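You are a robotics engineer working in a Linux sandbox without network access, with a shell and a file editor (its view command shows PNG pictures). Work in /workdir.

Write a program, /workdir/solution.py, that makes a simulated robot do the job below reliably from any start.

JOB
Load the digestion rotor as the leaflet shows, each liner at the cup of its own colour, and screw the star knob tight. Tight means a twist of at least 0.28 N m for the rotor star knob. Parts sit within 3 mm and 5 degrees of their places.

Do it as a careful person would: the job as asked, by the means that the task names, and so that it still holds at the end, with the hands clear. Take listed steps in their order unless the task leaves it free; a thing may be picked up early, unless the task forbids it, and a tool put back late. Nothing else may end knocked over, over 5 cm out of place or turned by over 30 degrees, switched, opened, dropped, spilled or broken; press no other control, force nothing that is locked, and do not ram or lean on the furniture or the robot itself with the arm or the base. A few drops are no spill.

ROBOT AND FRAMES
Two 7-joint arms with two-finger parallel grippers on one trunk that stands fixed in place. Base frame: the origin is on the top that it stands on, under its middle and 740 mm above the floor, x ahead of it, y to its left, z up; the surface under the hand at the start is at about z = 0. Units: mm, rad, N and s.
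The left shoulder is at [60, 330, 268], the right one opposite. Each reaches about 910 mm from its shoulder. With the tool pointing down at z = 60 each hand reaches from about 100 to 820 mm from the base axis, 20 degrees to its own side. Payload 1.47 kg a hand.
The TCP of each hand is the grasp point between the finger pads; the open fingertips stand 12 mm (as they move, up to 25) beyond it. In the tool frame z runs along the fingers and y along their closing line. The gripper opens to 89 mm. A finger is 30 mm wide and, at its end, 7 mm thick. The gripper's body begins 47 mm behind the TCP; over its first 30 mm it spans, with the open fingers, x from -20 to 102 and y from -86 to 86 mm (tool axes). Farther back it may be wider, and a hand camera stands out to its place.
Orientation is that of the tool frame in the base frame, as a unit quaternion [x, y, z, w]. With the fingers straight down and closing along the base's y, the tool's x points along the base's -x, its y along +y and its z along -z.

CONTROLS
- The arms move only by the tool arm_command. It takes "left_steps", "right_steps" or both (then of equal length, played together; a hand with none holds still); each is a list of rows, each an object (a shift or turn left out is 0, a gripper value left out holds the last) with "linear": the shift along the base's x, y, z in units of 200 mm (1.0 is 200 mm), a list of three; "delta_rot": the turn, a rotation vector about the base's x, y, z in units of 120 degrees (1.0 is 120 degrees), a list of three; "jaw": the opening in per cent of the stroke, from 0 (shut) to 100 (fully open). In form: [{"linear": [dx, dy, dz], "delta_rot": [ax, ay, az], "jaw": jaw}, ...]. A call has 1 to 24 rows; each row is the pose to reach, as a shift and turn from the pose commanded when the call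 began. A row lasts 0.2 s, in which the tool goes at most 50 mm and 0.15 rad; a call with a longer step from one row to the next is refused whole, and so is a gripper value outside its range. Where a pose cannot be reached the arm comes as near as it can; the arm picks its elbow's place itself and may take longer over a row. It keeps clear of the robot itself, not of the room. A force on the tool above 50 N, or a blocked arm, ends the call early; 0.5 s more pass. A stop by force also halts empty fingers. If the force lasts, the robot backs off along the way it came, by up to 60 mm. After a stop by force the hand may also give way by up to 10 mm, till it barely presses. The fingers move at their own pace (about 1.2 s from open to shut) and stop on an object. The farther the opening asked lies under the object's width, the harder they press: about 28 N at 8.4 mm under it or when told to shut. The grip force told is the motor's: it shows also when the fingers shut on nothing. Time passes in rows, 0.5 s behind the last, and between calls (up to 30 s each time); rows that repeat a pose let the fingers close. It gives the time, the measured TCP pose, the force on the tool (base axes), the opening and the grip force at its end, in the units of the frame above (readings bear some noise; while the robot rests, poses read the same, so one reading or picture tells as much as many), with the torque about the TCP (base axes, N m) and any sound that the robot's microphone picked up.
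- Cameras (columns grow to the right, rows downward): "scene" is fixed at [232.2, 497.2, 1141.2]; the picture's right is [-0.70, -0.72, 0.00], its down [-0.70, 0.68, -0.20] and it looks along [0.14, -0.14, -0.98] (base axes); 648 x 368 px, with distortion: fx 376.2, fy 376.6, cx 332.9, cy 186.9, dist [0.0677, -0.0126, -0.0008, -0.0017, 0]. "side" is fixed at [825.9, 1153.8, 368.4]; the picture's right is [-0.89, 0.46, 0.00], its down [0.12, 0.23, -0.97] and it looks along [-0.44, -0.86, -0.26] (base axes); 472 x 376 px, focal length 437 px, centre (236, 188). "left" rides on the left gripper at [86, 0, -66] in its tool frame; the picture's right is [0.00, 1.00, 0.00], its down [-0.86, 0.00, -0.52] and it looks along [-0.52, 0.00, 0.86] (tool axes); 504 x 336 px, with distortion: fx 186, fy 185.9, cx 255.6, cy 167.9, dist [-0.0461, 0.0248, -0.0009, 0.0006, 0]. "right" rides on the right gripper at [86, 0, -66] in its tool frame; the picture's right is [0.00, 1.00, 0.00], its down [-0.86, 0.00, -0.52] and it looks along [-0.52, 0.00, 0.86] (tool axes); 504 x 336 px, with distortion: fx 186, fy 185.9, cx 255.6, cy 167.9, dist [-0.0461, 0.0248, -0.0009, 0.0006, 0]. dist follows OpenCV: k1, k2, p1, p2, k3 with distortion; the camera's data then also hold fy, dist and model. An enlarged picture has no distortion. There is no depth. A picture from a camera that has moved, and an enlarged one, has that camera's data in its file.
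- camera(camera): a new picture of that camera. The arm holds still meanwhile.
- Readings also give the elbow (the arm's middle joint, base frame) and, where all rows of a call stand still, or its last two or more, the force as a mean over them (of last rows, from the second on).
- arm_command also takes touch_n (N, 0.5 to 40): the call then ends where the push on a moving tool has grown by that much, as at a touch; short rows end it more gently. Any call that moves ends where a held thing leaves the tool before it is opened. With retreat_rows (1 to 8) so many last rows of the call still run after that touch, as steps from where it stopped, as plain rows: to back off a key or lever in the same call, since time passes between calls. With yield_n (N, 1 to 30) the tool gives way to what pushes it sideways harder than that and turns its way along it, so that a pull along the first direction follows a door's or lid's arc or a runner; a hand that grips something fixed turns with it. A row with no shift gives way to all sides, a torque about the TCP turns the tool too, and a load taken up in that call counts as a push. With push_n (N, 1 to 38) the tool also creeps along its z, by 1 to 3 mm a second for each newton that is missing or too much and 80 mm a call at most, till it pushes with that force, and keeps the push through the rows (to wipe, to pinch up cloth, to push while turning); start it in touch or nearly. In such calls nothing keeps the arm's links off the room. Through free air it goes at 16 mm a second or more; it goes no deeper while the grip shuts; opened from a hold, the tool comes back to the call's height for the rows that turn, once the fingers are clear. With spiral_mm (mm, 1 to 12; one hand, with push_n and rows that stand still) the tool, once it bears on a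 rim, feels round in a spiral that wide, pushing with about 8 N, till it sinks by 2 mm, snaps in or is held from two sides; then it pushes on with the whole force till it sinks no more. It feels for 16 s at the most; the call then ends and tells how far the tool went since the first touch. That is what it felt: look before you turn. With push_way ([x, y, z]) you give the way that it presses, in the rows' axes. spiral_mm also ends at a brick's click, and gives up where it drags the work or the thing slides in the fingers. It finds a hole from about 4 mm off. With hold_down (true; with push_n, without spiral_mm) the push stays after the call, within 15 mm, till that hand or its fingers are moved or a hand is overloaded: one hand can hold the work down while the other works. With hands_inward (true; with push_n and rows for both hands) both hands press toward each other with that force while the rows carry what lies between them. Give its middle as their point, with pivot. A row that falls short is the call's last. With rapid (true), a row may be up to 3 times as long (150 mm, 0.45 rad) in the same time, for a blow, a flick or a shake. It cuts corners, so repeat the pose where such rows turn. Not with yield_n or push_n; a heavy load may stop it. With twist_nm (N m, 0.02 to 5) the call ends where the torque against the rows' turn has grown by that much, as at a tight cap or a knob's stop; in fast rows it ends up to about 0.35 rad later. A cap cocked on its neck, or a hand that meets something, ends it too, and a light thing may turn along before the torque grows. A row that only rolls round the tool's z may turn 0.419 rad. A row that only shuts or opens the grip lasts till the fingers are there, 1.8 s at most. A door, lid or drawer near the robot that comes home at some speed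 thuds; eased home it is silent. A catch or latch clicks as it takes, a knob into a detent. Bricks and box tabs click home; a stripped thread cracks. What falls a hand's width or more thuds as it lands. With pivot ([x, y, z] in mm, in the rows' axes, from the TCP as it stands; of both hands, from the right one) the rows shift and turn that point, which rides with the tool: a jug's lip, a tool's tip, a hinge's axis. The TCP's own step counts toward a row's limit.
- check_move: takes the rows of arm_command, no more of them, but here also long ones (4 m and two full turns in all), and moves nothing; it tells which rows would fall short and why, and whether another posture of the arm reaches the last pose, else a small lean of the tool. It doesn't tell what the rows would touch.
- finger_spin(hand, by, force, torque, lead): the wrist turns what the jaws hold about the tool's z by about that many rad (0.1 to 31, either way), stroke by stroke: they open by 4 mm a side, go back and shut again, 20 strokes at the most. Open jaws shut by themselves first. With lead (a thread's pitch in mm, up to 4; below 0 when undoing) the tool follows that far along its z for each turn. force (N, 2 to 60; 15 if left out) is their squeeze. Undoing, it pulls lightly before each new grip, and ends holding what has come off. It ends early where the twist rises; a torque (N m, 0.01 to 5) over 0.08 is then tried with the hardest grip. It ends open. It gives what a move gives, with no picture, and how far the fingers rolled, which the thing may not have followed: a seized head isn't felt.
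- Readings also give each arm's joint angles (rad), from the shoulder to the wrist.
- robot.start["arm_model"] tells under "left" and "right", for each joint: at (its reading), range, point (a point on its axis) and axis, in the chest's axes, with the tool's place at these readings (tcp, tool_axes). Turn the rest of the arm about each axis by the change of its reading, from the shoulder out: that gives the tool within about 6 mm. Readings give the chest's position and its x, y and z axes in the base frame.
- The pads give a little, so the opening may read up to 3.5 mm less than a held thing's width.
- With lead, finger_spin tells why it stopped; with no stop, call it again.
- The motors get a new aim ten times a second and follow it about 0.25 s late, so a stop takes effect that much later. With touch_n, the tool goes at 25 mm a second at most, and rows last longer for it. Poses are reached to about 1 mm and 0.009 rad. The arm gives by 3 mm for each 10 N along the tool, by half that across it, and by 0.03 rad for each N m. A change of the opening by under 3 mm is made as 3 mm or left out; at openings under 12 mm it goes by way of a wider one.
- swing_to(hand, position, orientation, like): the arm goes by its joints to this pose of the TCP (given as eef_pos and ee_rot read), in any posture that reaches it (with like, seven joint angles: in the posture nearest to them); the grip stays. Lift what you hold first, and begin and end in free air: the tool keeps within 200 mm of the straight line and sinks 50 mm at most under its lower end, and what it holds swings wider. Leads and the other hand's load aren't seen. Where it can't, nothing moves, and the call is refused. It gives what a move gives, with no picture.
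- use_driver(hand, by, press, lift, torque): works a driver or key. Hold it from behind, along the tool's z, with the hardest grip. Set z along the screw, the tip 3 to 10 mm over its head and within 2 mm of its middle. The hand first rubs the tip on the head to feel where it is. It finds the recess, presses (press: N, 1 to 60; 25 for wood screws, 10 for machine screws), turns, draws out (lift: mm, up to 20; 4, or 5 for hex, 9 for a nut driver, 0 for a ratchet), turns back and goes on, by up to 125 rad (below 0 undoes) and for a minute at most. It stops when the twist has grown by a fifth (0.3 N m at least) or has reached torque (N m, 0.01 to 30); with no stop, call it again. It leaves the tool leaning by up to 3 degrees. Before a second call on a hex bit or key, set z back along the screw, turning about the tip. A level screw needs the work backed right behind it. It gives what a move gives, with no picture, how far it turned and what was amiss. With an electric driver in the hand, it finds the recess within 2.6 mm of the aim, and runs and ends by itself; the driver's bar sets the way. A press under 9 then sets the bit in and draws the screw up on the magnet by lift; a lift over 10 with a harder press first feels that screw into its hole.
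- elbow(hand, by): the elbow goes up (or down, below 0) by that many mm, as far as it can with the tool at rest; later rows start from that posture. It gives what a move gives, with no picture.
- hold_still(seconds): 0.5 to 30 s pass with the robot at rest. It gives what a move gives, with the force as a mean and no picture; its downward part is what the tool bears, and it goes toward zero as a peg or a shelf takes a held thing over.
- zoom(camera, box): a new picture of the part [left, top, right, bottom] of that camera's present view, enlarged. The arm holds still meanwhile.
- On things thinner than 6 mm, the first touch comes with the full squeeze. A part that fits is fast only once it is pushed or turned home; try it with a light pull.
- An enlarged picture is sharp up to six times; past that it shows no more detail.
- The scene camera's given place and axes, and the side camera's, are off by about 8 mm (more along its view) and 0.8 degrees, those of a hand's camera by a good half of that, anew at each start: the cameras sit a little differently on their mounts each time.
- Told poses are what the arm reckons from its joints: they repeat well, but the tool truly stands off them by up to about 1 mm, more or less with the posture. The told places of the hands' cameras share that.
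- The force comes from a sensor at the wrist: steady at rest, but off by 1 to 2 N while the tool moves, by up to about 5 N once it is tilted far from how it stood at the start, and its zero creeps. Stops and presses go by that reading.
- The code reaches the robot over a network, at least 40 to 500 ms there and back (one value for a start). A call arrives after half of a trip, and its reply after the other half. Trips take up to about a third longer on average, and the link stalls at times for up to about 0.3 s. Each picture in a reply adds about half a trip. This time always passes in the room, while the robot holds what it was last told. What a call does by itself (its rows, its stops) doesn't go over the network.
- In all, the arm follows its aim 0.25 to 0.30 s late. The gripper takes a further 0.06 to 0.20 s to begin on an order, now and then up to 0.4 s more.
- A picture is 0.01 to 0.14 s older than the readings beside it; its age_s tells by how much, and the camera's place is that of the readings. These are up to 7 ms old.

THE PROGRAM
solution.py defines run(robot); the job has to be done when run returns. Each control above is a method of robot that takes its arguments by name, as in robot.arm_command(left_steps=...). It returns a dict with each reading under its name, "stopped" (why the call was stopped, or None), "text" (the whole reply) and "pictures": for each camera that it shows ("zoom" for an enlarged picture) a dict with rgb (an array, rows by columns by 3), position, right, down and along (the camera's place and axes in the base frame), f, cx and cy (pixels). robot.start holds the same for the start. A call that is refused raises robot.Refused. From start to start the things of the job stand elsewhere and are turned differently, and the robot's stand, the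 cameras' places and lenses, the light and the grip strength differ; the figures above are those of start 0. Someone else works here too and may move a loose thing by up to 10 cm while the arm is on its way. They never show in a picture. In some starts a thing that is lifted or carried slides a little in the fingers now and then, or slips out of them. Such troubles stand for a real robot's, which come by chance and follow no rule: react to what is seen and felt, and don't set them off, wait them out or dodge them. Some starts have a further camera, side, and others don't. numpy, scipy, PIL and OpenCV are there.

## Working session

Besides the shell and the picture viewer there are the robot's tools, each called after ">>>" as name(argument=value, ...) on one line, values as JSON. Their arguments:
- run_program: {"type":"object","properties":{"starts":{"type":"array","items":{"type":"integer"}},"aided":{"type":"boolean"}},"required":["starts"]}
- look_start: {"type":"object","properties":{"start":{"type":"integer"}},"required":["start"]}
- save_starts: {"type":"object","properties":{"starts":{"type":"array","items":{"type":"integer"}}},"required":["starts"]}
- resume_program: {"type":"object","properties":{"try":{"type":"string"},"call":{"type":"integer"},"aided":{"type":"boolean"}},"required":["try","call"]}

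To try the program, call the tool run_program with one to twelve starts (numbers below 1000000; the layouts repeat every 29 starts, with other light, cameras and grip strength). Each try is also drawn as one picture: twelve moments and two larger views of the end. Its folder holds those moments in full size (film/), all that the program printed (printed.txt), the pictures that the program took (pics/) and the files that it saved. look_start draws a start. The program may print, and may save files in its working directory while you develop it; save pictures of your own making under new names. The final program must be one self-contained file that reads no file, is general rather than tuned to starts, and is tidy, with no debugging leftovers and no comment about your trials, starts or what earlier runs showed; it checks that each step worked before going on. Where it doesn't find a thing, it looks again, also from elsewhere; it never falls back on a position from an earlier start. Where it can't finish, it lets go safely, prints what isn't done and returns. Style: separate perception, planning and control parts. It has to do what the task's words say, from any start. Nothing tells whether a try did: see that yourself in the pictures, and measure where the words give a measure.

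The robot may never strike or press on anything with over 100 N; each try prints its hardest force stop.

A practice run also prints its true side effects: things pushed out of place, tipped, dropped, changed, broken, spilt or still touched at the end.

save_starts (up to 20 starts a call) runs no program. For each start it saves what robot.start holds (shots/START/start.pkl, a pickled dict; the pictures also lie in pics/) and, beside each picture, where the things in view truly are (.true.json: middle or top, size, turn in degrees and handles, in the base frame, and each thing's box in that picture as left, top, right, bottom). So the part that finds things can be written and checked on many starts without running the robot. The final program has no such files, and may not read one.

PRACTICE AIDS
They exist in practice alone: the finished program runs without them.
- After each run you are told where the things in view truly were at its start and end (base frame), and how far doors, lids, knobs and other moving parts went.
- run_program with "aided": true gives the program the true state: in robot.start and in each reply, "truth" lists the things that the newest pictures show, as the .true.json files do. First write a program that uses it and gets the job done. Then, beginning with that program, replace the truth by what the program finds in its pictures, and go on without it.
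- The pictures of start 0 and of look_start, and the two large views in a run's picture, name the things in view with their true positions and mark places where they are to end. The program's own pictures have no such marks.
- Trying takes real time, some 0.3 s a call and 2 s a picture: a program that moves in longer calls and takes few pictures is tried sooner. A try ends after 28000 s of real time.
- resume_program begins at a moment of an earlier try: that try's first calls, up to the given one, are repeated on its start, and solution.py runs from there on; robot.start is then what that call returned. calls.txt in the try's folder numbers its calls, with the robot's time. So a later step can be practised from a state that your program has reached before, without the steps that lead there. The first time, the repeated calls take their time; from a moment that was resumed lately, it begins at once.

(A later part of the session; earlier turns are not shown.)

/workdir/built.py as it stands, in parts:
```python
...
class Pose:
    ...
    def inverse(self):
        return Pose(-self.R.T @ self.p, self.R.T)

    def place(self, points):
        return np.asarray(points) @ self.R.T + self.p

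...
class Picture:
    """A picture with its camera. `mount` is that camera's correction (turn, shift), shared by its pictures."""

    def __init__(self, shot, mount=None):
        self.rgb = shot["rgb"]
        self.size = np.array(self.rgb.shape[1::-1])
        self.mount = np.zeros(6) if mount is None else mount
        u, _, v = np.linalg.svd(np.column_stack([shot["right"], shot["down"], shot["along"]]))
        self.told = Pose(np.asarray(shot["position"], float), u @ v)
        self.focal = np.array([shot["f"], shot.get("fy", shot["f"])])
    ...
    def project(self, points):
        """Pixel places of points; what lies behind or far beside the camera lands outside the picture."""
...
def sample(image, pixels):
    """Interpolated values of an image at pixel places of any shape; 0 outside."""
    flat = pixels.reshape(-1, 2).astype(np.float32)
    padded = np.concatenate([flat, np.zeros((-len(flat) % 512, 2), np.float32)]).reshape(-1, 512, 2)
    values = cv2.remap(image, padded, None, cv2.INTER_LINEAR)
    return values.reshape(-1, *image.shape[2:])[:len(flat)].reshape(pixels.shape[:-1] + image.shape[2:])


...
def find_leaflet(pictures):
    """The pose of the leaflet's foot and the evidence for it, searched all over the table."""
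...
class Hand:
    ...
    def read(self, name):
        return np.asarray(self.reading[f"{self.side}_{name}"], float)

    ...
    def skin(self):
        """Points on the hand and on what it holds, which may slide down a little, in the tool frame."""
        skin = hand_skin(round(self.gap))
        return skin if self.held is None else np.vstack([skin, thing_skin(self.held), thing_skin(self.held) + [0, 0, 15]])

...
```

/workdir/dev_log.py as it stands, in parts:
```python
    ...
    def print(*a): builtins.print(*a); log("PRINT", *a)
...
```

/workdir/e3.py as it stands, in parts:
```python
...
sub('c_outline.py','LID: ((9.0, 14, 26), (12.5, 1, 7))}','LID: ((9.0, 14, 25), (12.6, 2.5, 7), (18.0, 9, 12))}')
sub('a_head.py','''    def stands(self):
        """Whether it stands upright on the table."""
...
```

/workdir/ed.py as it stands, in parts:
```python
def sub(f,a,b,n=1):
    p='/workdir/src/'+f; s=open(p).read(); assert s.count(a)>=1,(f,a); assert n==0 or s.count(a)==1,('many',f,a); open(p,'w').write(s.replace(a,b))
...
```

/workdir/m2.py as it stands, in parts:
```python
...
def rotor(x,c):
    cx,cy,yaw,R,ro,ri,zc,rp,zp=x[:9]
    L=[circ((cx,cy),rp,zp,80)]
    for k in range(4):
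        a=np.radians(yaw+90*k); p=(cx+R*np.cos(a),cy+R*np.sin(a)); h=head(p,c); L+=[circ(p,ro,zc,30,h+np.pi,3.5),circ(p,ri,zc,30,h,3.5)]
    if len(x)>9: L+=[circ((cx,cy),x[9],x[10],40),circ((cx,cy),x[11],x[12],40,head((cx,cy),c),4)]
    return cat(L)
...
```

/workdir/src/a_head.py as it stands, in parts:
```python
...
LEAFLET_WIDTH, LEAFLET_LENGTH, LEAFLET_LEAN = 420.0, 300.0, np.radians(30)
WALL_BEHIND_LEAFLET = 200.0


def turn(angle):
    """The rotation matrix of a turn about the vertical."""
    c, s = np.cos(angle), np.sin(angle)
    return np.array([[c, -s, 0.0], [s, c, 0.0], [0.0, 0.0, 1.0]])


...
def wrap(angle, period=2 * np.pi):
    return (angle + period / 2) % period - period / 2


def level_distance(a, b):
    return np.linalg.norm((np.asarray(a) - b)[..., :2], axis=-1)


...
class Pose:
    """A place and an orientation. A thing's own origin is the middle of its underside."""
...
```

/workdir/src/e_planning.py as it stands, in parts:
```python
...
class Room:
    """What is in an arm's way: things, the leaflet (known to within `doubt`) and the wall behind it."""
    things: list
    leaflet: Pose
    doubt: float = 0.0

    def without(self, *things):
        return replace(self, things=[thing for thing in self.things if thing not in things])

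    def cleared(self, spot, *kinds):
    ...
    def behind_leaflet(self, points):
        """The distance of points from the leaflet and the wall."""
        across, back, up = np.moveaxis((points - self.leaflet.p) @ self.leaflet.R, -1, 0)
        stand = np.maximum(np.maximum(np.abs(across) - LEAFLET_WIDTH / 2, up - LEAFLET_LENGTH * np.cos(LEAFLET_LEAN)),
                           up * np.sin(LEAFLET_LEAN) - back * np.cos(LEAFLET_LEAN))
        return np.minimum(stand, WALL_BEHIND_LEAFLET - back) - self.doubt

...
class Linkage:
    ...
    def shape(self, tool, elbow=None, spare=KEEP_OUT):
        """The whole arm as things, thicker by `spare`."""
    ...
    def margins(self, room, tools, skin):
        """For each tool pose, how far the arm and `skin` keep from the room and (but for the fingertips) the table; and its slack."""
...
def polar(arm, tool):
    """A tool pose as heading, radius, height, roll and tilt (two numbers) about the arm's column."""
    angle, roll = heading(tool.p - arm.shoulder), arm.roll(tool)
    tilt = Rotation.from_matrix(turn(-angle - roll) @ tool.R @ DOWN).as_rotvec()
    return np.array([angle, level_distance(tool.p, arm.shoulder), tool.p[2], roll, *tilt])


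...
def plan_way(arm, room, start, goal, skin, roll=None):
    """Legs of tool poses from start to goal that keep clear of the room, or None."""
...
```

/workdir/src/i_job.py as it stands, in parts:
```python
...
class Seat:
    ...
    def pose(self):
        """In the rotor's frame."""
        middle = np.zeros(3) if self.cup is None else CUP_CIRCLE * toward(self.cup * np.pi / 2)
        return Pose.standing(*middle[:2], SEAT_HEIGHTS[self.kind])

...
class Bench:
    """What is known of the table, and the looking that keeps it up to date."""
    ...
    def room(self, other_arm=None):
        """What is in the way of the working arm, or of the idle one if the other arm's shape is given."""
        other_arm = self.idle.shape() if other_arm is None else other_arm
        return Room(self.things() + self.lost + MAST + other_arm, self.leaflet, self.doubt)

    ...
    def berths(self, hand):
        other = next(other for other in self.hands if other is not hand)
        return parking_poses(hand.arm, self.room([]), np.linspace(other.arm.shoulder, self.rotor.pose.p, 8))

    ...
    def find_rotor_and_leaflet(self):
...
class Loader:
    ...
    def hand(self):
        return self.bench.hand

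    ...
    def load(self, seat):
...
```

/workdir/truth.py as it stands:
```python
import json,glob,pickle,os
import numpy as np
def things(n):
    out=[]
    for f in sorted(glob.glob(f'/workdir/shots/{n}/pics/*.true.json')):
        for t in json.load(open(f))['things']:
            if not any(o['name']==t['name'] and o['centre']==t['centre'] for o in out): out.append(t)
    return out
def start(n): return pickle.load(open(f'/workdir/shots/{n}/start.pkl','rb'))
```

View /workdir/shots/39/pics/000_scene.png

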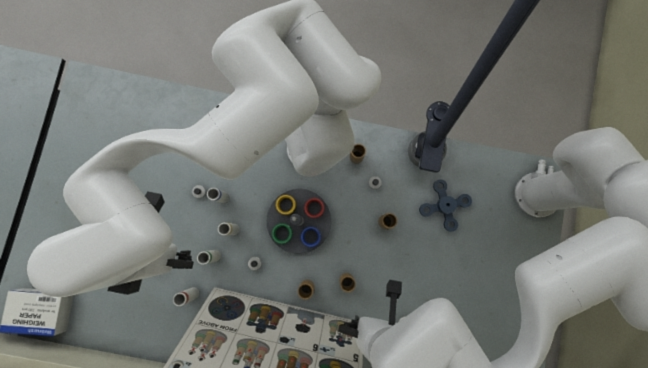

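```bash
cd /workdir; ls shots/39/pics; cat shots/39/pics/000_scene.json; python3 -c "
from truth import *
s=start(39)
for k in ('left_eef_pos','right_eef_pos','left_elbow','right_elbow'): print(k,s[k])
for t in things(39): print(t['name'],t['centre'],t.get('size'))
"; ls runs/026_start39/ | grep -v '^d[0-9]' | grep -v '^h[0-9]'; ls runs/026_start39/film
```

```text
000_left.json
000_left.png
000_left.true.json
000_right.json
000_right.png
000_right.true.json
000_scene.json
000_scene.png
000_scene.true.json
000_side.json
000_side.png
000_side.true.json
{"position": [287.0, -219.7, 1132.4], "right": [-0.1937, 0.9811, 0.0], "down": [0.9752, 0.1925, -0.1094], "along": [-0.1074, -0.0212, -0.994], "f": 396.4, "cx": 332.9, "cy": 186.9, "fy": 396.8, "dist": [0.0677, -0.0126, -0.0008, -0.0017, 0], "model": "radial", "age_s": 0.07}left_eef_pos [455.0, -85.2, 285.5]
right_eef_pos [386.3, -527.3, 361.0]
left_elbow [163.0, 226.9, 527.9]
right_elbow [50.1, -269.2, 558.9]
digestion rotor [268.0, -314.0, 84.0] [180.0, 180.0, 167.0]
pressure sleeve [55.0, -191.0, 42.0] [40.0, 39.0, 84.0]
red banded liner [516.0, -553.0, 52.0] [32.0, 32.0, 104.0]
liner lid [480.0, 27.0, 14.0] [36.0, 36.0, 28.0]
pressure sleeve [441.0, -254.0, 42.0] [40.0, 39.0, 84.0]
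yellow banded liner [327.0, -488.0, 52.0] [32.0, 32.0, 104.0]
liner lid [119.0, -125.0, 14.0] [36.0, 36.0, 28.0]
pressure sleeve [402.0, -151.0, 42.0] [40.0, 39.0, 84.0]
green banded liner [408.0, -521.0, 52.0] [32.0, 32.0, 104.0]
liner lid [407.0, -408.0, 14.0] [36.0, 36.0, 28.0]
pressure sleeve [222.0, -75.0, 42.0] [40.0, 39.0, 84.0]
blue banded liner [246.0, -536.0, 52.0] [32.0, 32.0, 104.0]
liner lid [244.0, -605.0, 14.0] [36.0, 36.0, 28.0]
rotor clamping cross [142.0, 82.0, 15.0] [117.0, 117.0, 30.0]
rotor star knob [448.0, -665.0, 11.0] [44.0, 42.0, 21.0]
leaflet [592.0, -295.0, 133.0] [420.0, 193.0, 265.0]
calls.txt
film
film.png
log.txt
pics
printed.txt
solution.py
00_0s.png
01_37s.png
02_62s.png
03_98s.png
04_129s.png
05_189s.png
06_238s.png
07_334s.png
08_419s.png
09_579s.png
10_677s.png
11_770s.png
```

View /workdir/shots/39/pics/000_side.png

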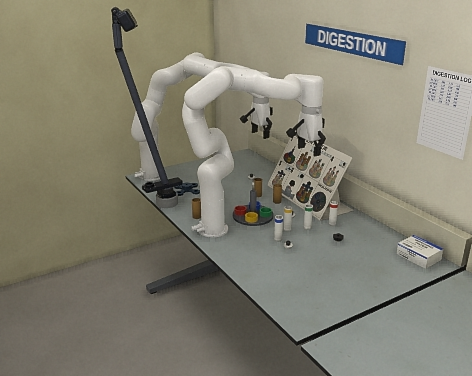

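View /workdir/runs/026_start39/film/01_37s.png

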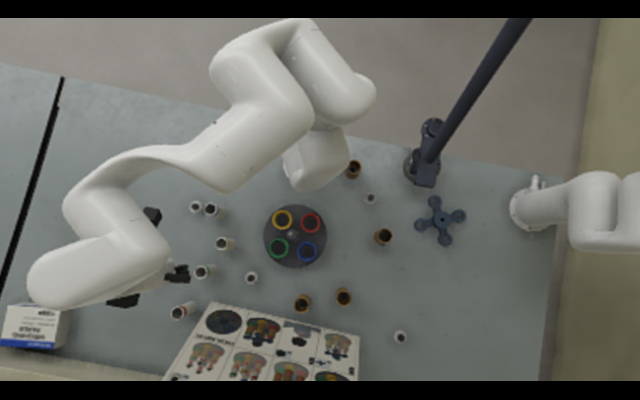

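```bash
cd /workdir; mkdir -p view; python3 - <<'E'
import cv2,numpy as np
for a,name in ((0,'a'),(15,'b')):
    ims=[]
    for n in range(a,a+15):
        try:
            im=cv2.imread(f'shots/{n}/pics/000_scene.png')
            im=cv2.resize(im,(486,276))
        except Exception as e:
            im=np.zeros((276,486,3),np.uint8)
        cv2.putText(im,str(n),(5,25),0,0.9,(0,0,255),2)
        ims.append(im)
    cv2.imwrite(f'view/scenes_{name}.png',np.vstack([np.hstack(ims[i:i+3]) for i in range(0,15,3)]))
E
```

```text
[ WARN:0@0.253] global loadsave.cpp:275 findDecoder imread_('shots/24/pics/000_scene.png'): can't open/read file: check file path/integrity
```

View /workdir/view/scenes_a.png

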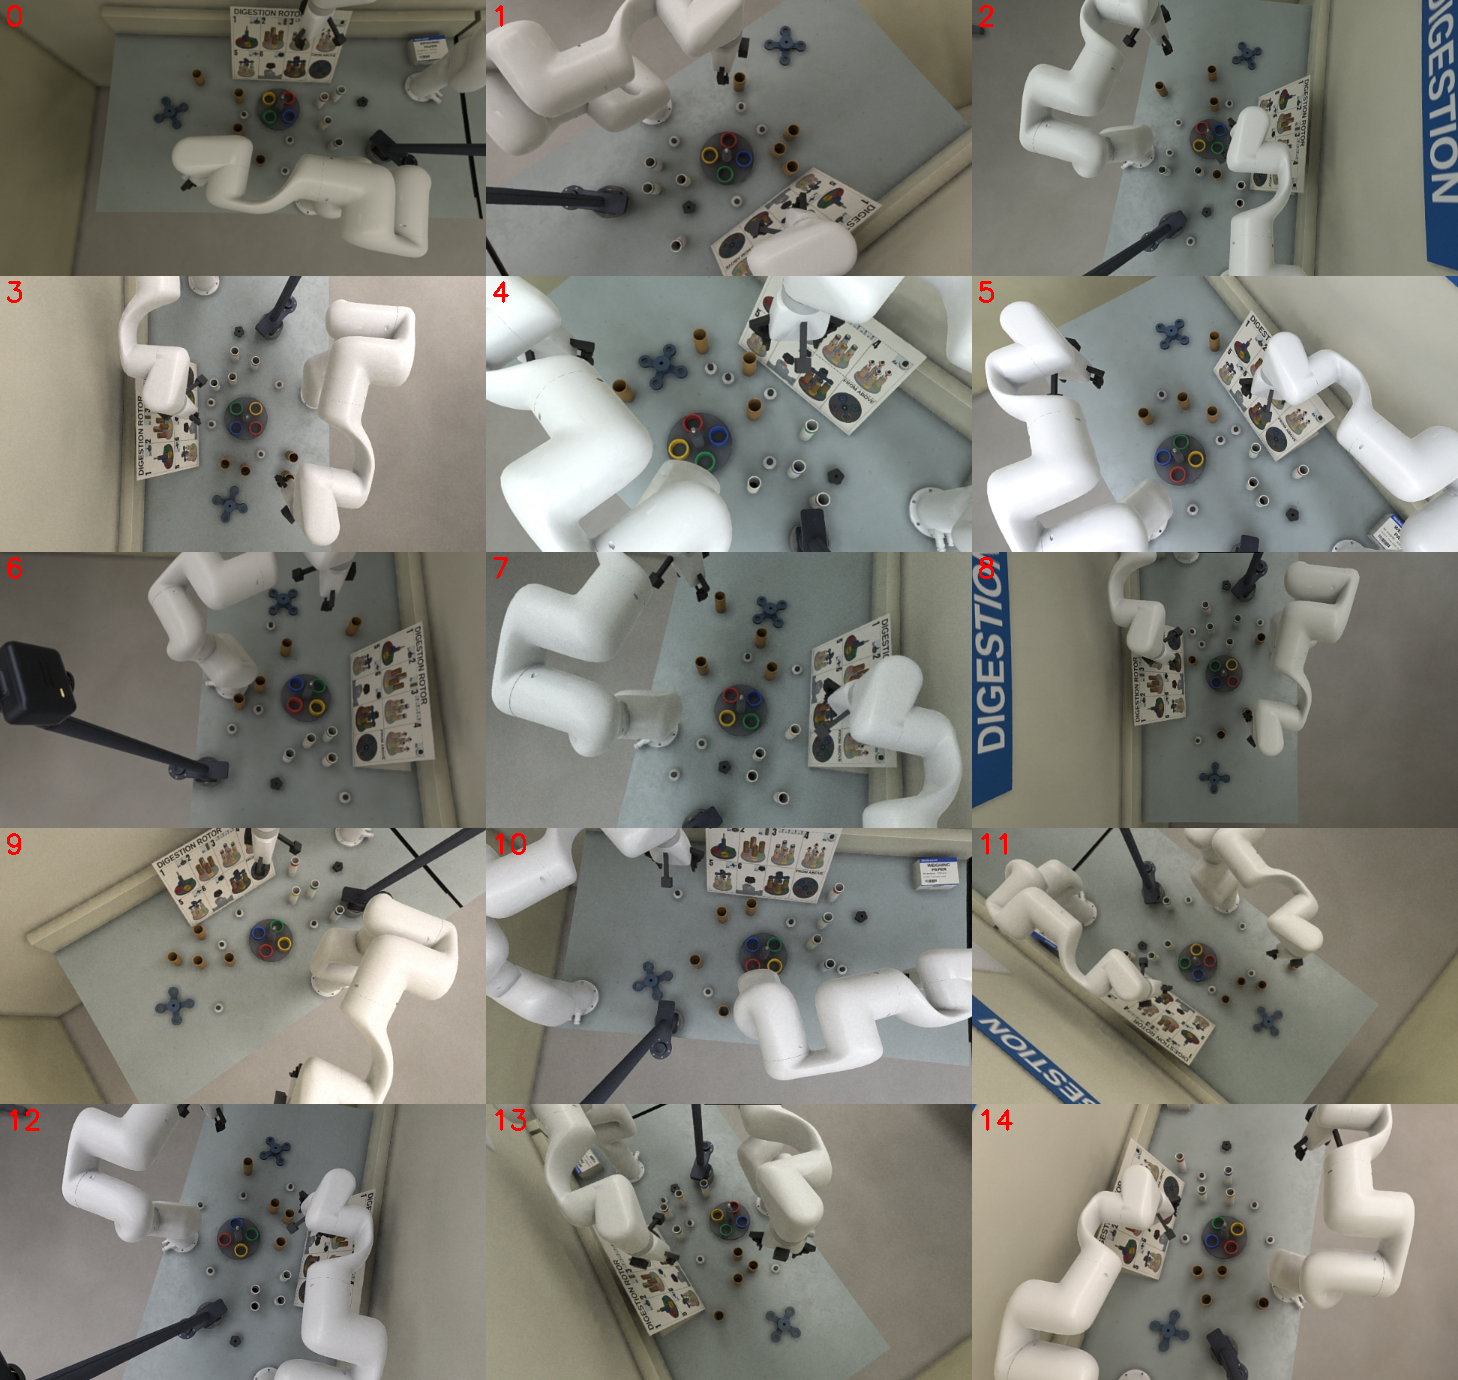

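View /workdir/view/scenes_b.png

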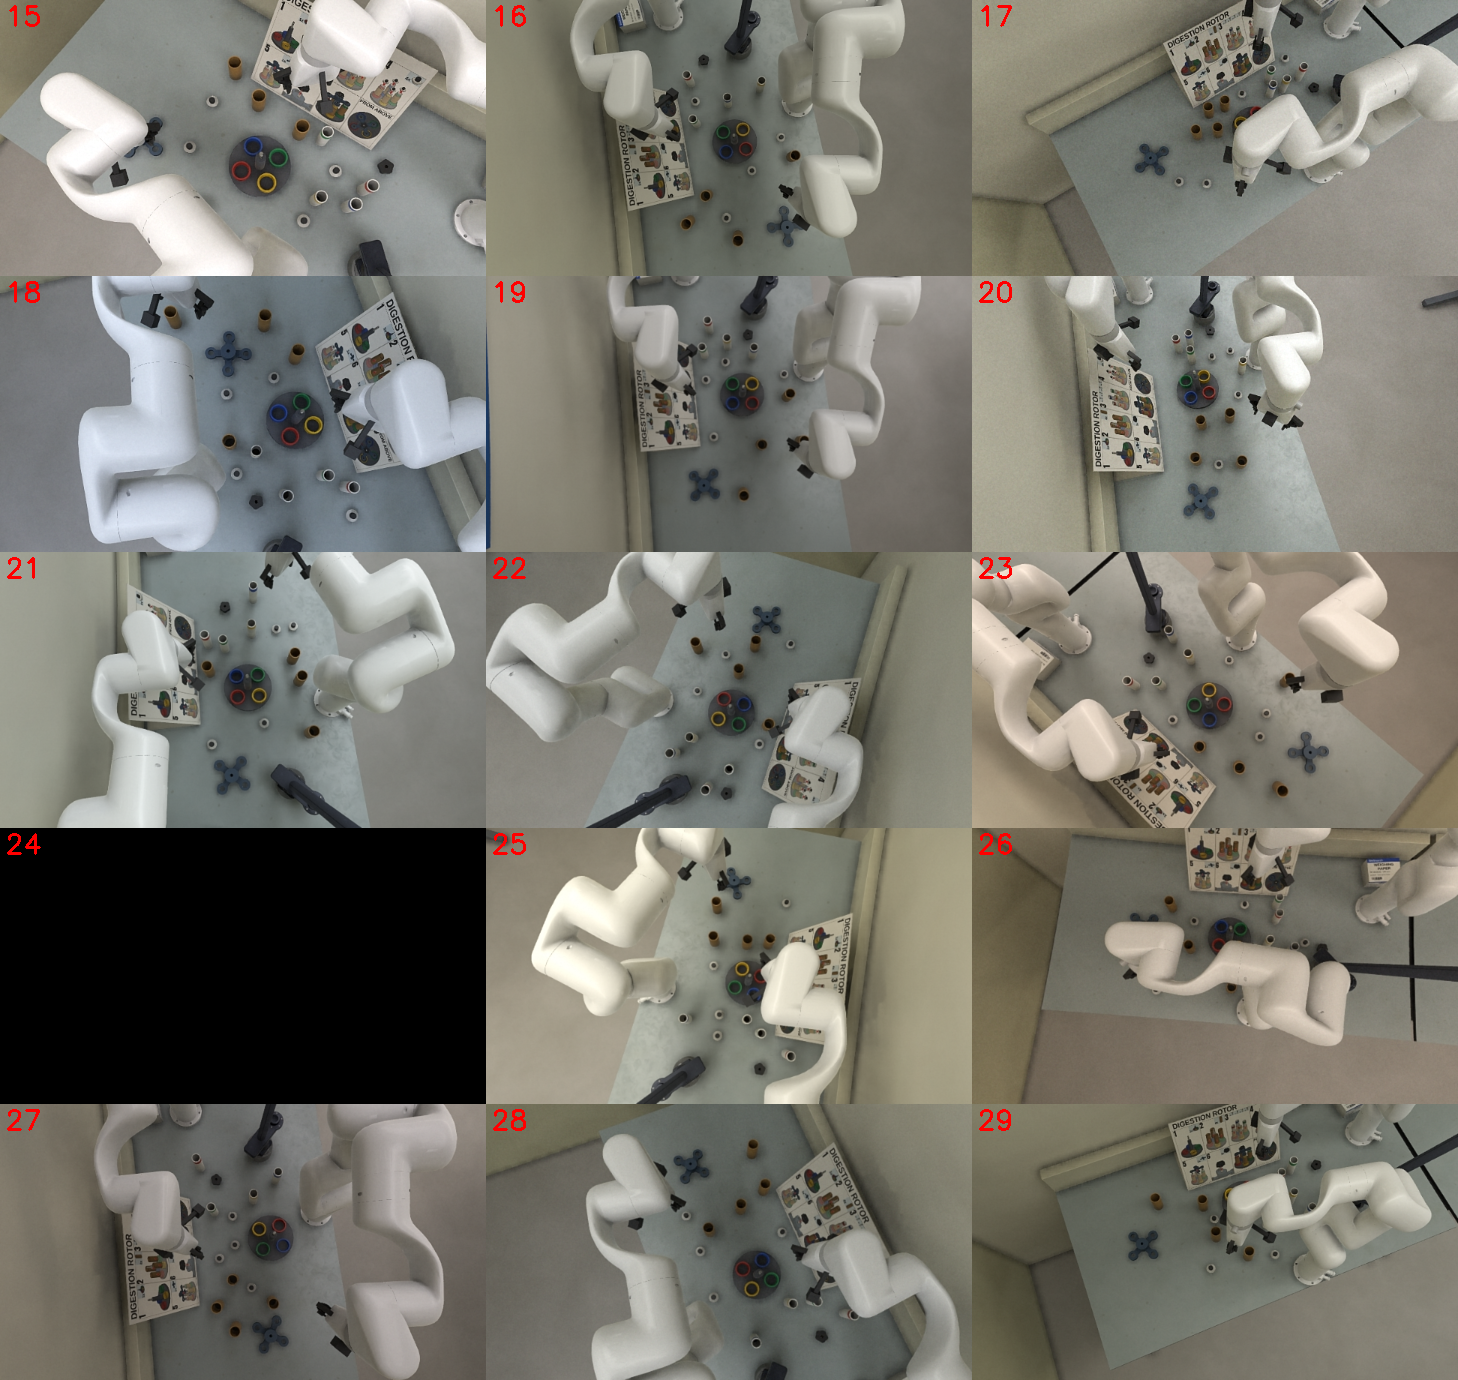

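```bash
cd /workdir; cat build.py; cat > t_room.py <<'E'
import sys,importlib.util,cv2,numpy as np
from truth import *
import built as S
def leaf(n):
    t=[t for t in things(n) if t['name']=='leaflet'][0]
    return t
ims=[]
for n in map(int,sys.argv[2:]):
    s=start(n)
    pics=[S.Picture(s['pictures'][k]) for k in ('scene','left','right')]
    L,ev=S.find_leaflet(pics)
    t=leaf(n)
    print(n,L.p.round(),np.degrees(L.yaw).round(),round(ev,2),t['centre'],t.get('turn'), 'shoulders in leaflet frame',[L.inverse().place([60,y,0]).round()[:2] for y in (330,-330)])
    row=[]
    for z in (0,-740):
        x,y=np.meshgrid(np.arange(-1300,1000,4.),np.arange(500,-900,-4.))
        P=L.place(np.dstack([x,y,np.full_like(x,z)]))
        im=S.sample(pics[0].rgb,pics[0].project(P))[...,::-1].copy()
        im=np.clip(im*1.3,0,255).astype(np.uint8)
        for gx in range(-1200,1000,200):
            cv2.line(im,((gx+1300)//4,0),((gx+1300)//4,8),(0,0,255)); cv2.putText(im,str(gx),((gx+1300)//4-15,20),0,0.35,(0,0,255))
        for gx in (-800,-900,-1000):
            for yy in range(30,350,12): im[yy,(gx+1300)//4]=(0,0,255)
        cv2.putText(im,f'{n} z{z}',(5,340),0,0.6,(0,255,255),1)
        row.append(im)
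    ims.append(np.hstack(row))
cv2.imwrite(f'view/{sys.argv[1]}.png',np.vstack(ims))
E
cp solution.py built.py; python3 t_room.py a 0 9 17 39
```

```text
import glob,sys
def source(extra=()):
    return ''.join(open(f).read() for f in sorted(glob.glob('/workdir/src/*.py')))+''.join('\n\n'+open('/workdir/'+f).read() for f in extra)
def load():
    import types
    import os; t='/workdir/.built%d'%os.getpid(); open(t,'w').write(source()); os.replace(t,'/workdir/built.py')
    import importlib; sys.path.insert(0,'/workdir'); return importlib.import_module('built')
if __name__=='__main__':
    open('/workdir/solution.py','w').write(source(sys.argv[1:]).rstrip('\n')+'\n')
0 [486.  61.   0.] -137.0 1.17 [552.0, -7.0, 133.0] None shoulders in leaflet frame [array([ 130., -487.]), array([579.,  -3.])]
9 [491.  69.   0.] -135.0 0.98 [557.0, 0.0, 133.0] None shoulders in leaflet frame [array([ 124., -488.]), array([587., -19.])]
17 [455.  40.   0.] -135.0 1.15 [523.0, -25.0, 133.0] None shoulders in leaflet frame [array([  74., -484.]), array([541., -17.])]
39 [ 501. -294.    0.] -91.0 0.86 [592.0, -295.0, 133.0] None shoulders in leaflet frame [array([-618., -450.]), array([  42., -440.])]
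```

View /workdir/view/a.png

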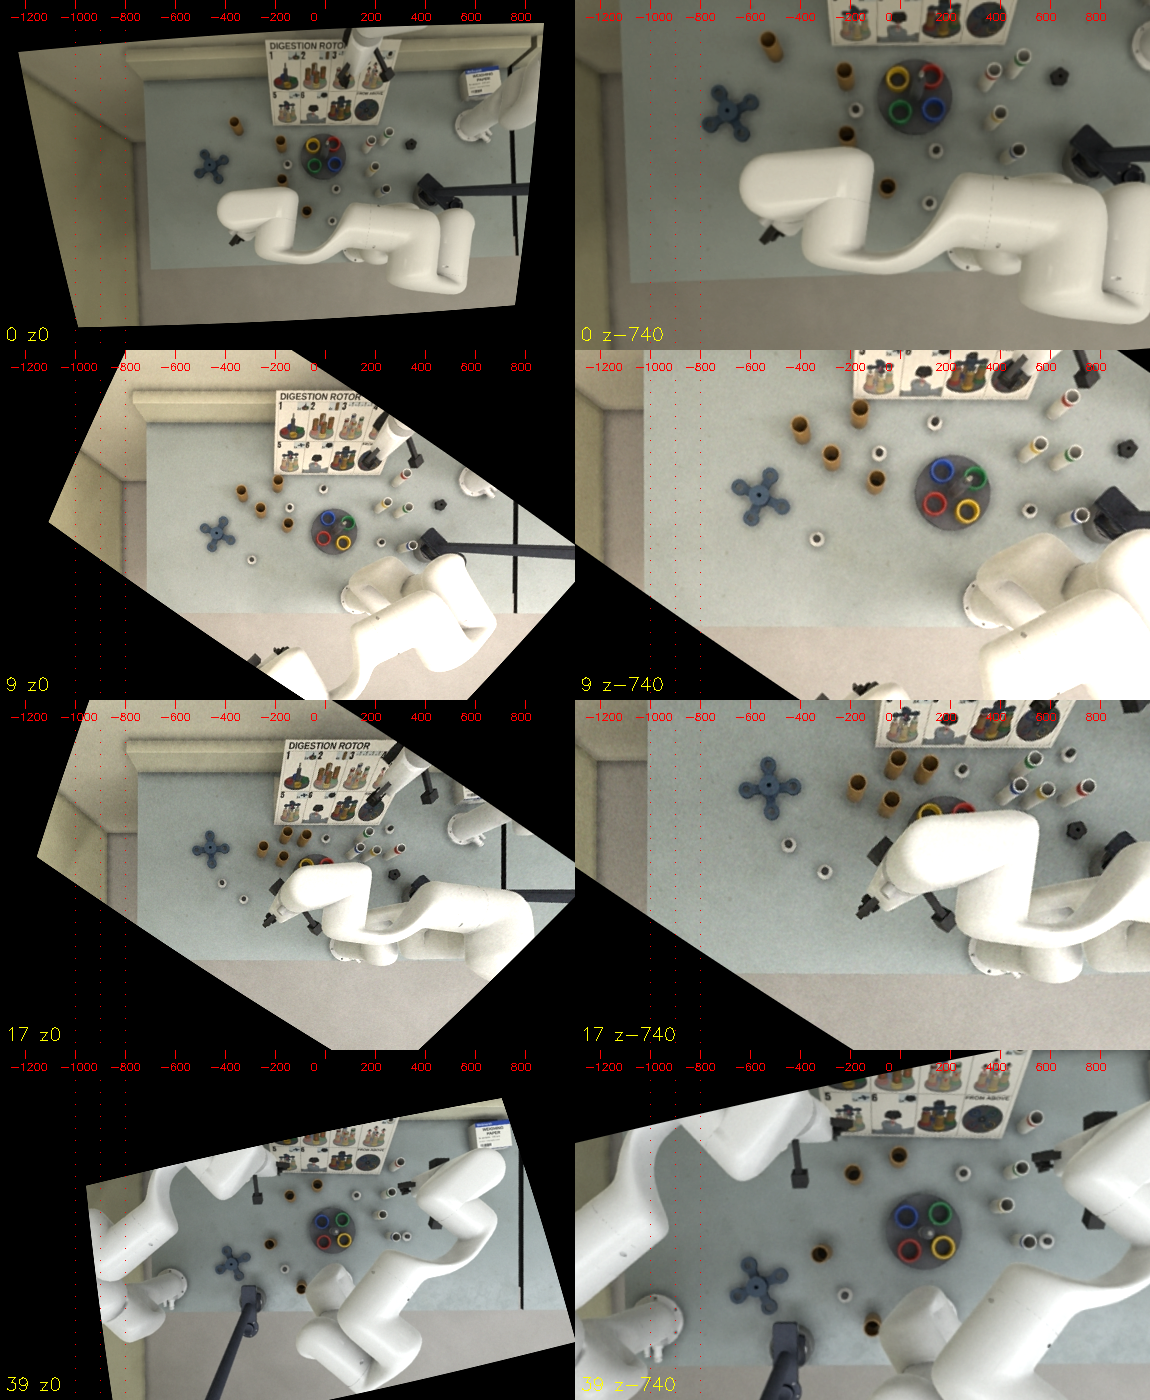

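```bash
cd /workdir; cat dev_log.py; cat dev_x.py | head -40; cat > solution.py <<'E'
def run(robot):
    s=robot.start
    print(s['text'][:1500])
    for k in ('scene','side','left','right'):
        try: robot.camera(camera=k)
        except Exception as e: print(e)
E
```

```text
np.set_printoptions(precision=2, suppress=True, linewidth=200)
_N = [0]; _T = [None]
_LOG = []
def _fmt(a):
    if isinstance(a, (float, np.floating)): return "%.2f" % a
    if isinstance(a, (list, tuple)): return "[" + " ".join(map(_fmt, a)) + "]"
    return str(a)
def log(*args):
    with open("log.txt", "a") as f: f.write(" ".join(map(_fmt, args)) + "\n")
def debug_picture(pic, ts, others, name):
    im = cv2.resize(np.ascontiguousarray(pic.rgb[..., ::-1]), None, fx=1.5, fy=1.5)
    for t in ts:
        P, _ = outline(pic, t, others)
        for u in (pic.project(t.pose.place(P)) + .5) * 1.5 - .5:
            cv2.circle(im, (int(u[0] * 8), int(u[1] * 8)), 5, (255, 0, 255), -1, cv2.LINE_AA, 3)
    _N[0] += 1
    cv2.imwrite("d%03d_%s.jpg" % (_N[0], name), im)
    log("   pic", _N[0])
_run = run
def run(robot):
    import pickle, time, builtins
    count = [0]
    class Spy:
        Refused = robot.Refused
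        start = robot.start
        def __getattr__(self, name):
            def call(**k):
                count[0] += 1
                r = getattr(robot, name)(**k); _T[0] = r.get("truth")
                if r.get("stopped") or name in ("finger_spin", "elbow"): log("    [call %d %s] %s" % (count[0], name, r.get("stopped")), r["text"][:300].replace("\n", " | ") if name == "finger_spin" else "")
                return r
            return call
    global log, print
    _log = log
    def log(*a): _log("%3d" % count[0], *a)
    def print(*a): builtins.print(*a); log("PRINT", *a)
    t0 = time.time(); c0 = time.process_time()
    try: _run(Spy())
    finally: builtins.print("real %.0f s, cpu %.0f s, calls %d" % (time.time() - t0, time.process_time() - c0, count[0]))
_find_held = find_held
def find_held(picture, part, tool, others):
    import pickle
    seen = _find_held(picture, part, tool, others)
    P = lambda pose: (pose.p, pose.R)
    pickle.dump(dict(pic={k: v for k, v in picture.__dict__.items() if k not in ("_maps", "told")}, told=P(picture.told), kind=part.kind.name, guess=P(part.pose), seen=P(seen.pose),
                     tool=P(tool), gap=2 * (others[0].kind.solids[1][1] - 6) + 4, truth=_T[0]), open("h%03d.pkl" % (_N[0] + 1), "wb"))
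    return seen
import pickle
def revive(robot, n):
    """a Bench for a resumed try"""
    s = pickle.load(open('/workdir/shots/%d/start.pkl' % n, 'rb'))
    class R:
        Refused = robot.Refused
        start = s
        def __getattr__(self, k): return getattr(robot, k)
    b = Bench(R())
    for h in b.hands: h.reading = robot.start
    return b
```

>>> resume_program(try="runs/026_start39", call=3)

```text
start 39: the program ran to its end; ended at 14 s after 4 calls; force stops 1, the hardest at 60 N; side effects: none; picture: runs/027_start39/film.png
truly, at the start (base frame, mm): digestion rotor middle [268.0, -314.0, 84.0], turned -85.0 degrees; pressure sleeve middle [55.0, -191.0, 42.0], turned -14.0 degrees; red banded liner middle [516.0, -553.0, 52.0], turned 91.0 degrees; liner lid middle [480.0, 27.0, 14.0], turned 24.0 degrees; pressure sleeve middle [441.0, -254.0, 42.0], turned -38.0 degrees; yellow banded liner middle [327.0, -488.0, 52.0], turned -135.0 degrees; liner lid middle [119.0, -125.0, 14.0], turned 67.0 degrees; pressure sleeve middle [402.0, -151.0, 42.0], turned -97.0 degrees; green banded liner middle [408.0, -521.0, 52.0], turned -70.0 degrees; liner lid middle [407.0, -408.0, 14.0], turned -27.0 degrees; pressure sleeve middle [222.0, -75.0, 42.0], turned 65.0 degrees; blue banded liner middle [246.0, -536.0, 52.0], turned -107.0 degrees; liner lid middle [244.0, -605.0, 14.0], turned 75.0 degrees; rotor clamping cross middle [142.0, 82.0, 15.0], turned -20.0 degrees; rotor star knob middle [448.0, -665.0, 11.0], turned 23.0 degrees; leaflet middle [592.0, -295.0, 133.0], turned -92.0 degrees
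truly, at the end (base frame, mm): digestion rotor middle [268.0, -314.0, 84.0], turned -85.0 degrees; pressure sleeve middle [55.0, -191.0, 42.0], turned -14.0 degrees; red banded liner middle [516.0, -553.0, 52.0], turned 91.0 degrees; liner lid middle [480.0, 27.0, 14.0], turned 24.0 degrees; pressure sleeve middle [441.0, -254.0, 42.0], turned -38.0 degrees; yellow banded liner middle [327.0, -488.0, 52.0], turned -135.0 degrees; liner lid middle [119.0, -125.0, 14.0], turned 67.0 degrees; pressure sleeve middle [402.0, -151.0, 42.0], turned -97.0 degrees; green banded liner middle [408.0, -521.0, 52.0], turned -70.0 degrees; liner lid middle [407.0, -408.0, 14.0], turned -27.0 degrees; pressure sleeve middle [222.0, -75.0, 42.0], turned 65.0 degrees; blue banded liner middle [246.0, -536.0, 52.0], turned -107.0 degrees; liner lid middle [244.0, -605.0, 14.0], turned 75.0 degrees; rotor clamping cross middle [142.0, 82.0, 15.0], turned -20.0 degrees; rotor star knob middle [448.0, -665.0, 11.0], turned 23.0 degrees; leaflet middle [592.0, -295.0, 133.0], turned -92.0 degrees
time: 13.5
left_eef_pos: [60.6, 776.4, 502.0]
left_ee_rot: [0.709, 0.705, 0.019, -0.018]
left_contact_force: [0.5, -5.3, 2.2]
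left_mean force: [2.45, -34.04, -4.64]
left_moment: [0.75, 0.06, -0.02]
left_finger_gap: 88.8
left_finger_force: 0.0
left_joint angles: [-0.539, 0.045, -1.077, 1.216, 0.045, 1.852, -0.037]
left_elbow: [69.0, 389.0, 560.1]
right_eef_pos: [386.7, -527.0, 360.9]
right_ee_rot: [0.001, 1.0, 0.0, 0.001]
right_contact_force: [-0.1, 0.0, 0.2]
right_mean force: [0.0, 0.05, 0.06]
right_moment: [-0.01, -0.02, 0.01]
right_finger_gap: 88.8
right_finger_force: 0.1
right_joint angles: [-1.063, -0.361, 0.417, 1.984, 0.145, 1.487, 2.461]
right_elbow: [50.1, -269.2, 558.9]
left joints allow a turn about the tool's z of: [2.967, -3.665]
chest position: [0.1, -0.0, 268.1]
chest axes: [[1.0, 0.0, 0.0], [0.0, 1.0, 0.0002], [0.0, -0.0002, 1.0]]
stops so far: 1, the hardest at 60 N
stopped in row 16 (left hand): the force on the tool passed its limit at 60 N (the readings are from after the stop); the commanded pose is now the measured one
```

```bash
cd /workdir; cp -r src src_bak5; cat ed.py; python3 -c "
from truth import *
print([t for t in things(39) if t['name']=='leaflet'])"; cat t_plan.py | head -40
```

```text
def sub(f,a,b,n=1):
    p='/workdir/src/'+f; s=open(p).read(); assert s.count(a)>=1,(f,a); assert n==0 or s.count(a)==1,('many',f,a); open(p,'w').write(s.replace(a,b))
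def between(f,a,b,new):
    "replace from the start of a up to (not including) b"
    p='/workdir/src/'+f; s=open(p).read(); assert s.count(a)==1,(f,a,s.count(a)); i=s.index(a); j=len(s) if b is None else s.index(b,i+1); open(p,'w').write(s[:i]+new+s[j:])
[{'name': 'leaflet', 'centre': [592.0, -295.0, 133.0], 'size': [420.0, 193.0, 265.0], 'yaw': -92.0, 'tilt': 0, 'foot_top_z': [0.0, 265.0], 'box': [-20, 127, 257, 327]}]
from devlib import *
import time,sys
def setup(n):
    s=start(n); T=true_things(n); L=true_leaflet(n); chest=Pose(np.array(s['chest position']),np.array(s['chest axes']).T)
    arms={h:Linkage(s['arm_model'][h],chest) for h in ('left','right')}
    tool={h:Pose(np.array(s[h+'_eef_pos']),Rotation.from_quat(s[h+'_ee_rot']).as_matrix()) for h in arms}
    rotor=[t for t in T if t.kind is ROTOR][0]
    main=min(arms,key=lambda h:level_distance(arms[h].shoulder,rotor.pose.p)); idle=[h for h in arms if h!=main][0]
    return s,T,L,arms,tool,rotor,main,idle
if __name__=='__main__':
  for n in range(29):
    if n==24: continue
    t0=time.time()
    s,T,L,arms,tool,rotor,main,idle=setup(n)
    room=Room([rotor]+MAST+arms[main].shape(tool[main],np.array(s[main+'_elbow'])),L,30)
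    el=arms[idle].posture(tool[idle].p,tool[idle].R)
    way=None
    for k,g in enumerate(parking_poses(arms[idle],room,rotor.pose.p)):
        way=plan_way(arms[idle],room,tool[idle],g,hand_skin(FULL_GAP))
        if way is not None: break
    print(n,main,'elbow err',np.linalg.norm(el[0][1]-s[idle+'_elbow']).round(),'park',k,polar(arms[idle],g)[:3],[len(l) for l in way or []],'%.1f'%(time.time()-t0),end=' ')
    room=Room(T+MAST+arms[idle].shape(g,arms[idle].posture(g.p,g.R)[0][1]),L,5)
    out=[]
    for t in T:
        if t.kind is ROTOR: continue
        r=[(v[0][0]-.25*abs(l),l) for l in LEANS for v in [pick_poses(arms[main],room,t,np.radians(l))] if v]
        b=max(r) if r else None
        if b is None or b[1]!=0 or b[0]<10: out.append((t.kind.name,int(level_distance(t.pose.p,arms[main].shoulder)),b and (round(float(b[0])),b[1])))
    print(out,'%.1f'%(time.time()-t0))
```

>>> save_starts(starts=[1010,1039,1068,1097,1014,1043,1021,1050,1016,1045,1074,1103,1025,1054,1036,1065,1029,1058,1020,1049])

```text
shots/1010: start.pkl, pics/000_scene.true.json, pics/000_right.true.json, pics/000_left.true.json, pics/000_side.true.json
shots/1039: start.pkl, pics/000_scene.true.json, pics/000_right.true.json, pics/000_left.true.json, pics/000_side.true.json
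shots/1068: start.pkl, pics/000_scene.true.json, pics/000_right.true.json, pics/000_left.true.json, pics/000_side.true.json
shots/1097: start.pkl, pics/000_scene.true.json, pics/000_right.true.json, pics/000_left.true.json, pics/000_side.true.json
shots/1014: start.pkl, pics/000_scene.true.json, pics/000_right.true.json, pics/000_left.true.json, pics/000_side.true.json
shots/1043: start.pkl, pics/000_scene.true.json, pics/000_right.true.json, pics/000_left.true.json, pics/000_side.true.json
shots/1021: start.pkl, pics/000_scene.true.json, pics/000_right.true.json, pics/000_left.true.json, pics/000_side.true.json
shots/1050: start.pkl, pics/000_scene.true.json, pics/000_right.true.json, pics/000_left.true.json, pics/000_side.true.json
shots/1016: start.pkl, pics/000_scene.true.json, pics/000_right.true.json, pics/000_left.true.json, pics/000_side.true.json
shots/1045: start.pkl, pics/000_scene.true.json, pics/000_right.true.json, pics/000_left.true.json, pics/000_side.true.json
shots/1074: start.pkl, pics/000_scene.true.json, pics/000_right.true.json, pics/000_left.true.json, pics/000_side.true.json
shots/1103: start.pkl, pics/000_scene.true.json, pics/000_right.true.json, pics/000_left.true.json, pics/000_side.true.json
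shots/1025: start.pkl, pics/000_scene.true.json, pics/000_right.true.json, pics/000_left.true.json, pics/000_side.true.json
shots/1054: start.pkl, pics/000_scene.true.json, pics/000_right.true.json, pics/000_left.true.json, pics/000_side.true.json
shots/1036: start.pkl, pics/000_scene.true.json, pics/000_right.true.json, pics/000_left.true.json, pics/000_side.true.json
shots/1065: start.pkl, pics/000_scene.true.json, pics/000_right.true.json, pics/000_left.true.json, pics/000_side.true.json
shots/1029: start.pkl, pics/000_scene.true.json, pics/000_right.true.json, pics/000_left.true.json, pics/000_side.true.json
shots/1058: start.pkl, pics/000_scene.true.json, pics/000_right.true.json, pics/000_left.true.json, pics/000_side.true.json
shots/1020: start.pkl, pics/000_scene.true.json, pics/000_right.true.json, pics/000_left.true.json, pics/000_side.true.json
shots/1049: start.pkl, pics/000_scene.true.json, pics/000_right.true.json, pics/000_left.true.json, pics/000_side.true.json
```

```bash
cd /workdir; python3 - <<'E'
from ed import *
sub('a_head.py',"WALL_BEHIND_LEAFLET = 200.0\n","WALL_BEHIND_LEAFLET, WALL_LEFT_OF_LEAFLET = 200.0, 1080.0   # the bench stands in a corner\n")
sub('e_planning.py','''"""What is in an arm's way: things, the leaflet (known to within `doubt`) and the wall behind it."""''','''"""What is in an arm's way: things, the leaflet (known to within `doubt`) and the walls behind and beside it."""''')
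sub('e_planning.py','''"""The distance of points from the leaflet and the wall."""''','''"""The distance of points from the leaflet and the walls."""''')
sub('e_planning.py',"return np.minimum(stand, WALL_BEHIND_LEAFLET - back) - self.doubt","return np.min([stand, WALL_BEHIND_LEAFLET - back, WALL_LEFT_OF_LEAFLET + across], axis=0) - self.doubt")
E
cat devlib.py | head -40
cat > t_park.py <<'E'
import sys,os,time,cv2,numpy as np,build
from truth import *
S=build.load()
S.log=lambda *a:None
class R:
    class Refused(Exception): pass
def true_leaflet(n):
    t=[t for t in things(n) if t['name']=='leaflet'][0]
    R_=S.turn(np.radians(t['yaw']))
    return S.Pose(np.array([*t['centre'][:2],0.])-96.5*R_[:,1],R_)
starts=list(map(int,sys.argv[1:])) or sorted(int(d) for d in os.listdir('shots') if d.isdigit() and os.path.exists(f'shots/{d}/start.pkl'))
for n in starts:
    r=R(); r.start=start(n)
    b=S.Bench(r)
    try: b.find_rotor_and_leaflet()
    except Exception as e: print(n,'needs more looks',repr(e)[:60]); continue
    L=true_leaflet(n)
    b.hands.sort(key=lambda hand: S.level_distance(hand.arm.shoulder, b.rotor.pose.p))
    b.hand,b.idle=b.hands
    out=None
    for k,goal in enumerate(b.berths(b.idle)[:12]):
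        h=b.idle
        roll=-h.arm.sense*h.read('joint angles')[6]
        legs=S.plan_way(h.arm,b.room(b.hand.shape()),h.tool,goal,h.skin(),roll)
        if legs is not None: break
    tools=[h.tool]+[t for l in legs or [] for t in l]
    m=h.arm.margins(S.Room([],L,0),tools,h.skin())[0]
    P=np.vstack([L.inverse().place(t.place(h.skin())) for t in tools])
    rot=[t for t in things(n) if t['name']=='digestion rotor']
    print(n,n%29,'L err',(L.inverse().place(b.leaflet.p)).round()[:2],round(np.degrees(S.wrap(b.leaflet.yaw-L.yaw)),1),'rot err',rot and (b.rotor.pose.p-rot[0]['centre'])[:2].round(),'idle',h.side,'berth',k,(S.polar(h.arm,goal)[:3]*[57.3,1,1]).round(),legs and len(tools),'margin start',m[0].round(),'min',m.min().round(),'x range',P[:,0].min().round(),P[:,0].max().round(),'y',P[:,1].min().round(),P[:,1].max().round(),flush=True)
E
time python3 t_park.py
```

```text
import build; build.load()
from built import *
import json,pickle,glob,os
from truth import things,start
from sheet import sheet
np.set_printoptions(precision=2,suppress=True,linewidth=170)
def kind_of(name):
    for k in (LID,SLEEVE,CROSS,KNOB,LINER):
        if name.endswith(k.name): return k
    return ROTOR if name=='digestion rotor' else None
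def true_things(n):
    out=[]
    for t in things(n):
        k=kind_of(t['name'])
        if k: out.append(Thing(k,Pose.standing(*t['centre'][:2],yaw=np.radians(t['yaw']+(45 if k in (ROTOR,CROSS) else 0))),t['name'].split()[0] if k is LINER else None))
    return out
def true_leaflet(n):
    l=[x for x in things(n) if x['name']=='leaflet']
    if not l: return Pose.standing(505,255,yaw=-np.pi/2)
    a=np.radians(l[0]['yaw']); return Pose(np.array(l[0]['centre'][:2]+[0])-96.5*turn(a)[:,1],turn(a))
def draw(pic,ts,others=(),im=None):
    im=np.ascontiguousarray(pic.rgb[...,::-1]).copy() if im is None else im
    for t in ts:
        P,_=outline(pic,t,others)
        for u in pic.project(t.pose.place(P)): cv2.circle(im,(int(u[0]*8),int(u[1]*8)),5,(255,0,255),-1,cv2.LINE_AA,3)
        u=pic.project(t.pose.p); cv2.putText(im,f'{t.kind.name} {t.score:.2f} {t.colour or ""}',(int(np.clip(u[0],0,400)),int(np.clip(u[1],24,330))),0,.4,(0,255,255))
    return im
def pic_files(d):
    calls=[int(l.split()[0]) for l in open(d+'/calls.txt') if l.split()[-1] in ('zoom','camera') and l[0].isdigit()]
    files=sorted((f[:-5] for f in os.listdir(d+'/pics') if f.endswith('.json') and not f.startswith('000') and 'true' not in f),key=lambda f:int(f.split('_')[0]))
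    return dict(zip(calls,files))
def mount_of(d,side):
    import re
    r=np.zeros(6)
    for l in open(d+'/log.txt'):
        m=re.search(r'calibration %s \[(.*?)\] \[(.*?)\]'%side,l)
        if m: r=np.concatenate([np.array(m.group(1).split(),float)*1e-3,np.array(m.group(2).split(),float)])
    return r
def pic_of(d,call,side='left'):
    name=pic_files(d)[call]
0 0 L err [2. 2.] -0.2 rot err [-1. -1.] idle right berth 0 [ 30. 190. 550.] 21 margin start 87.0 min 66.0 x range -15.0 452.0 y -69.0 134.0
1 1 L err [-5. -3.] -0.7 rot err [-21.   4.] idle right berth 0 [ 30. 190. 550.] 21 margin start 42.0 min 42.0 x range -67.0 445.0 y -58.0 138.0
2 2 L err [-4.  4.] -0.5 rot err [12. -0.] idle right berth 0 [ 20. 190. 550.] 22 margin start 159.0 min 56.0 x range 10.0 471.0 y -146.0 144.0
3 3 L err [1. 2.] -0.9 rot err [13. -3.] idle right berth 0 [120. 190. 550.] 21 margin start 77.0 min 63.0 x range -56.0 588.0 y -330.0 77.0
4 4 L err [3. 1.] 0.4 rot err [  5. -10.] idle right berth 0 [ 30. 190. 550.] 21 margin start 157.0 min 79.0 x range -85.0 365.0 y -142.0 121.0
5 5 L err [ 1. -1.] -0.5 rot err [-9.  0.] idle right berth 0 [ 40. 190. 550.] 20 margin start 57.0 min 57.0 x range -18.0 457.0 y -79.0 115.0Traceback (most recent call last):
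  File "/workdir/t_park.py", line 17, in <module>
    L=true_leaflet(n)
  File "/workdir/t_park.py", line 8, in true_leaflet
    t=[t for t in things(n) if t['name']=='leaflet'][0]
      ~~~~~~~~~~~~~~~~~~~~~~~~~~~~~~~~~~~~~~~~~~~~~~^^^
IndexError: list index out of range

real	0m13.449s
user	0m23.811s
sys	0m1.045s
```

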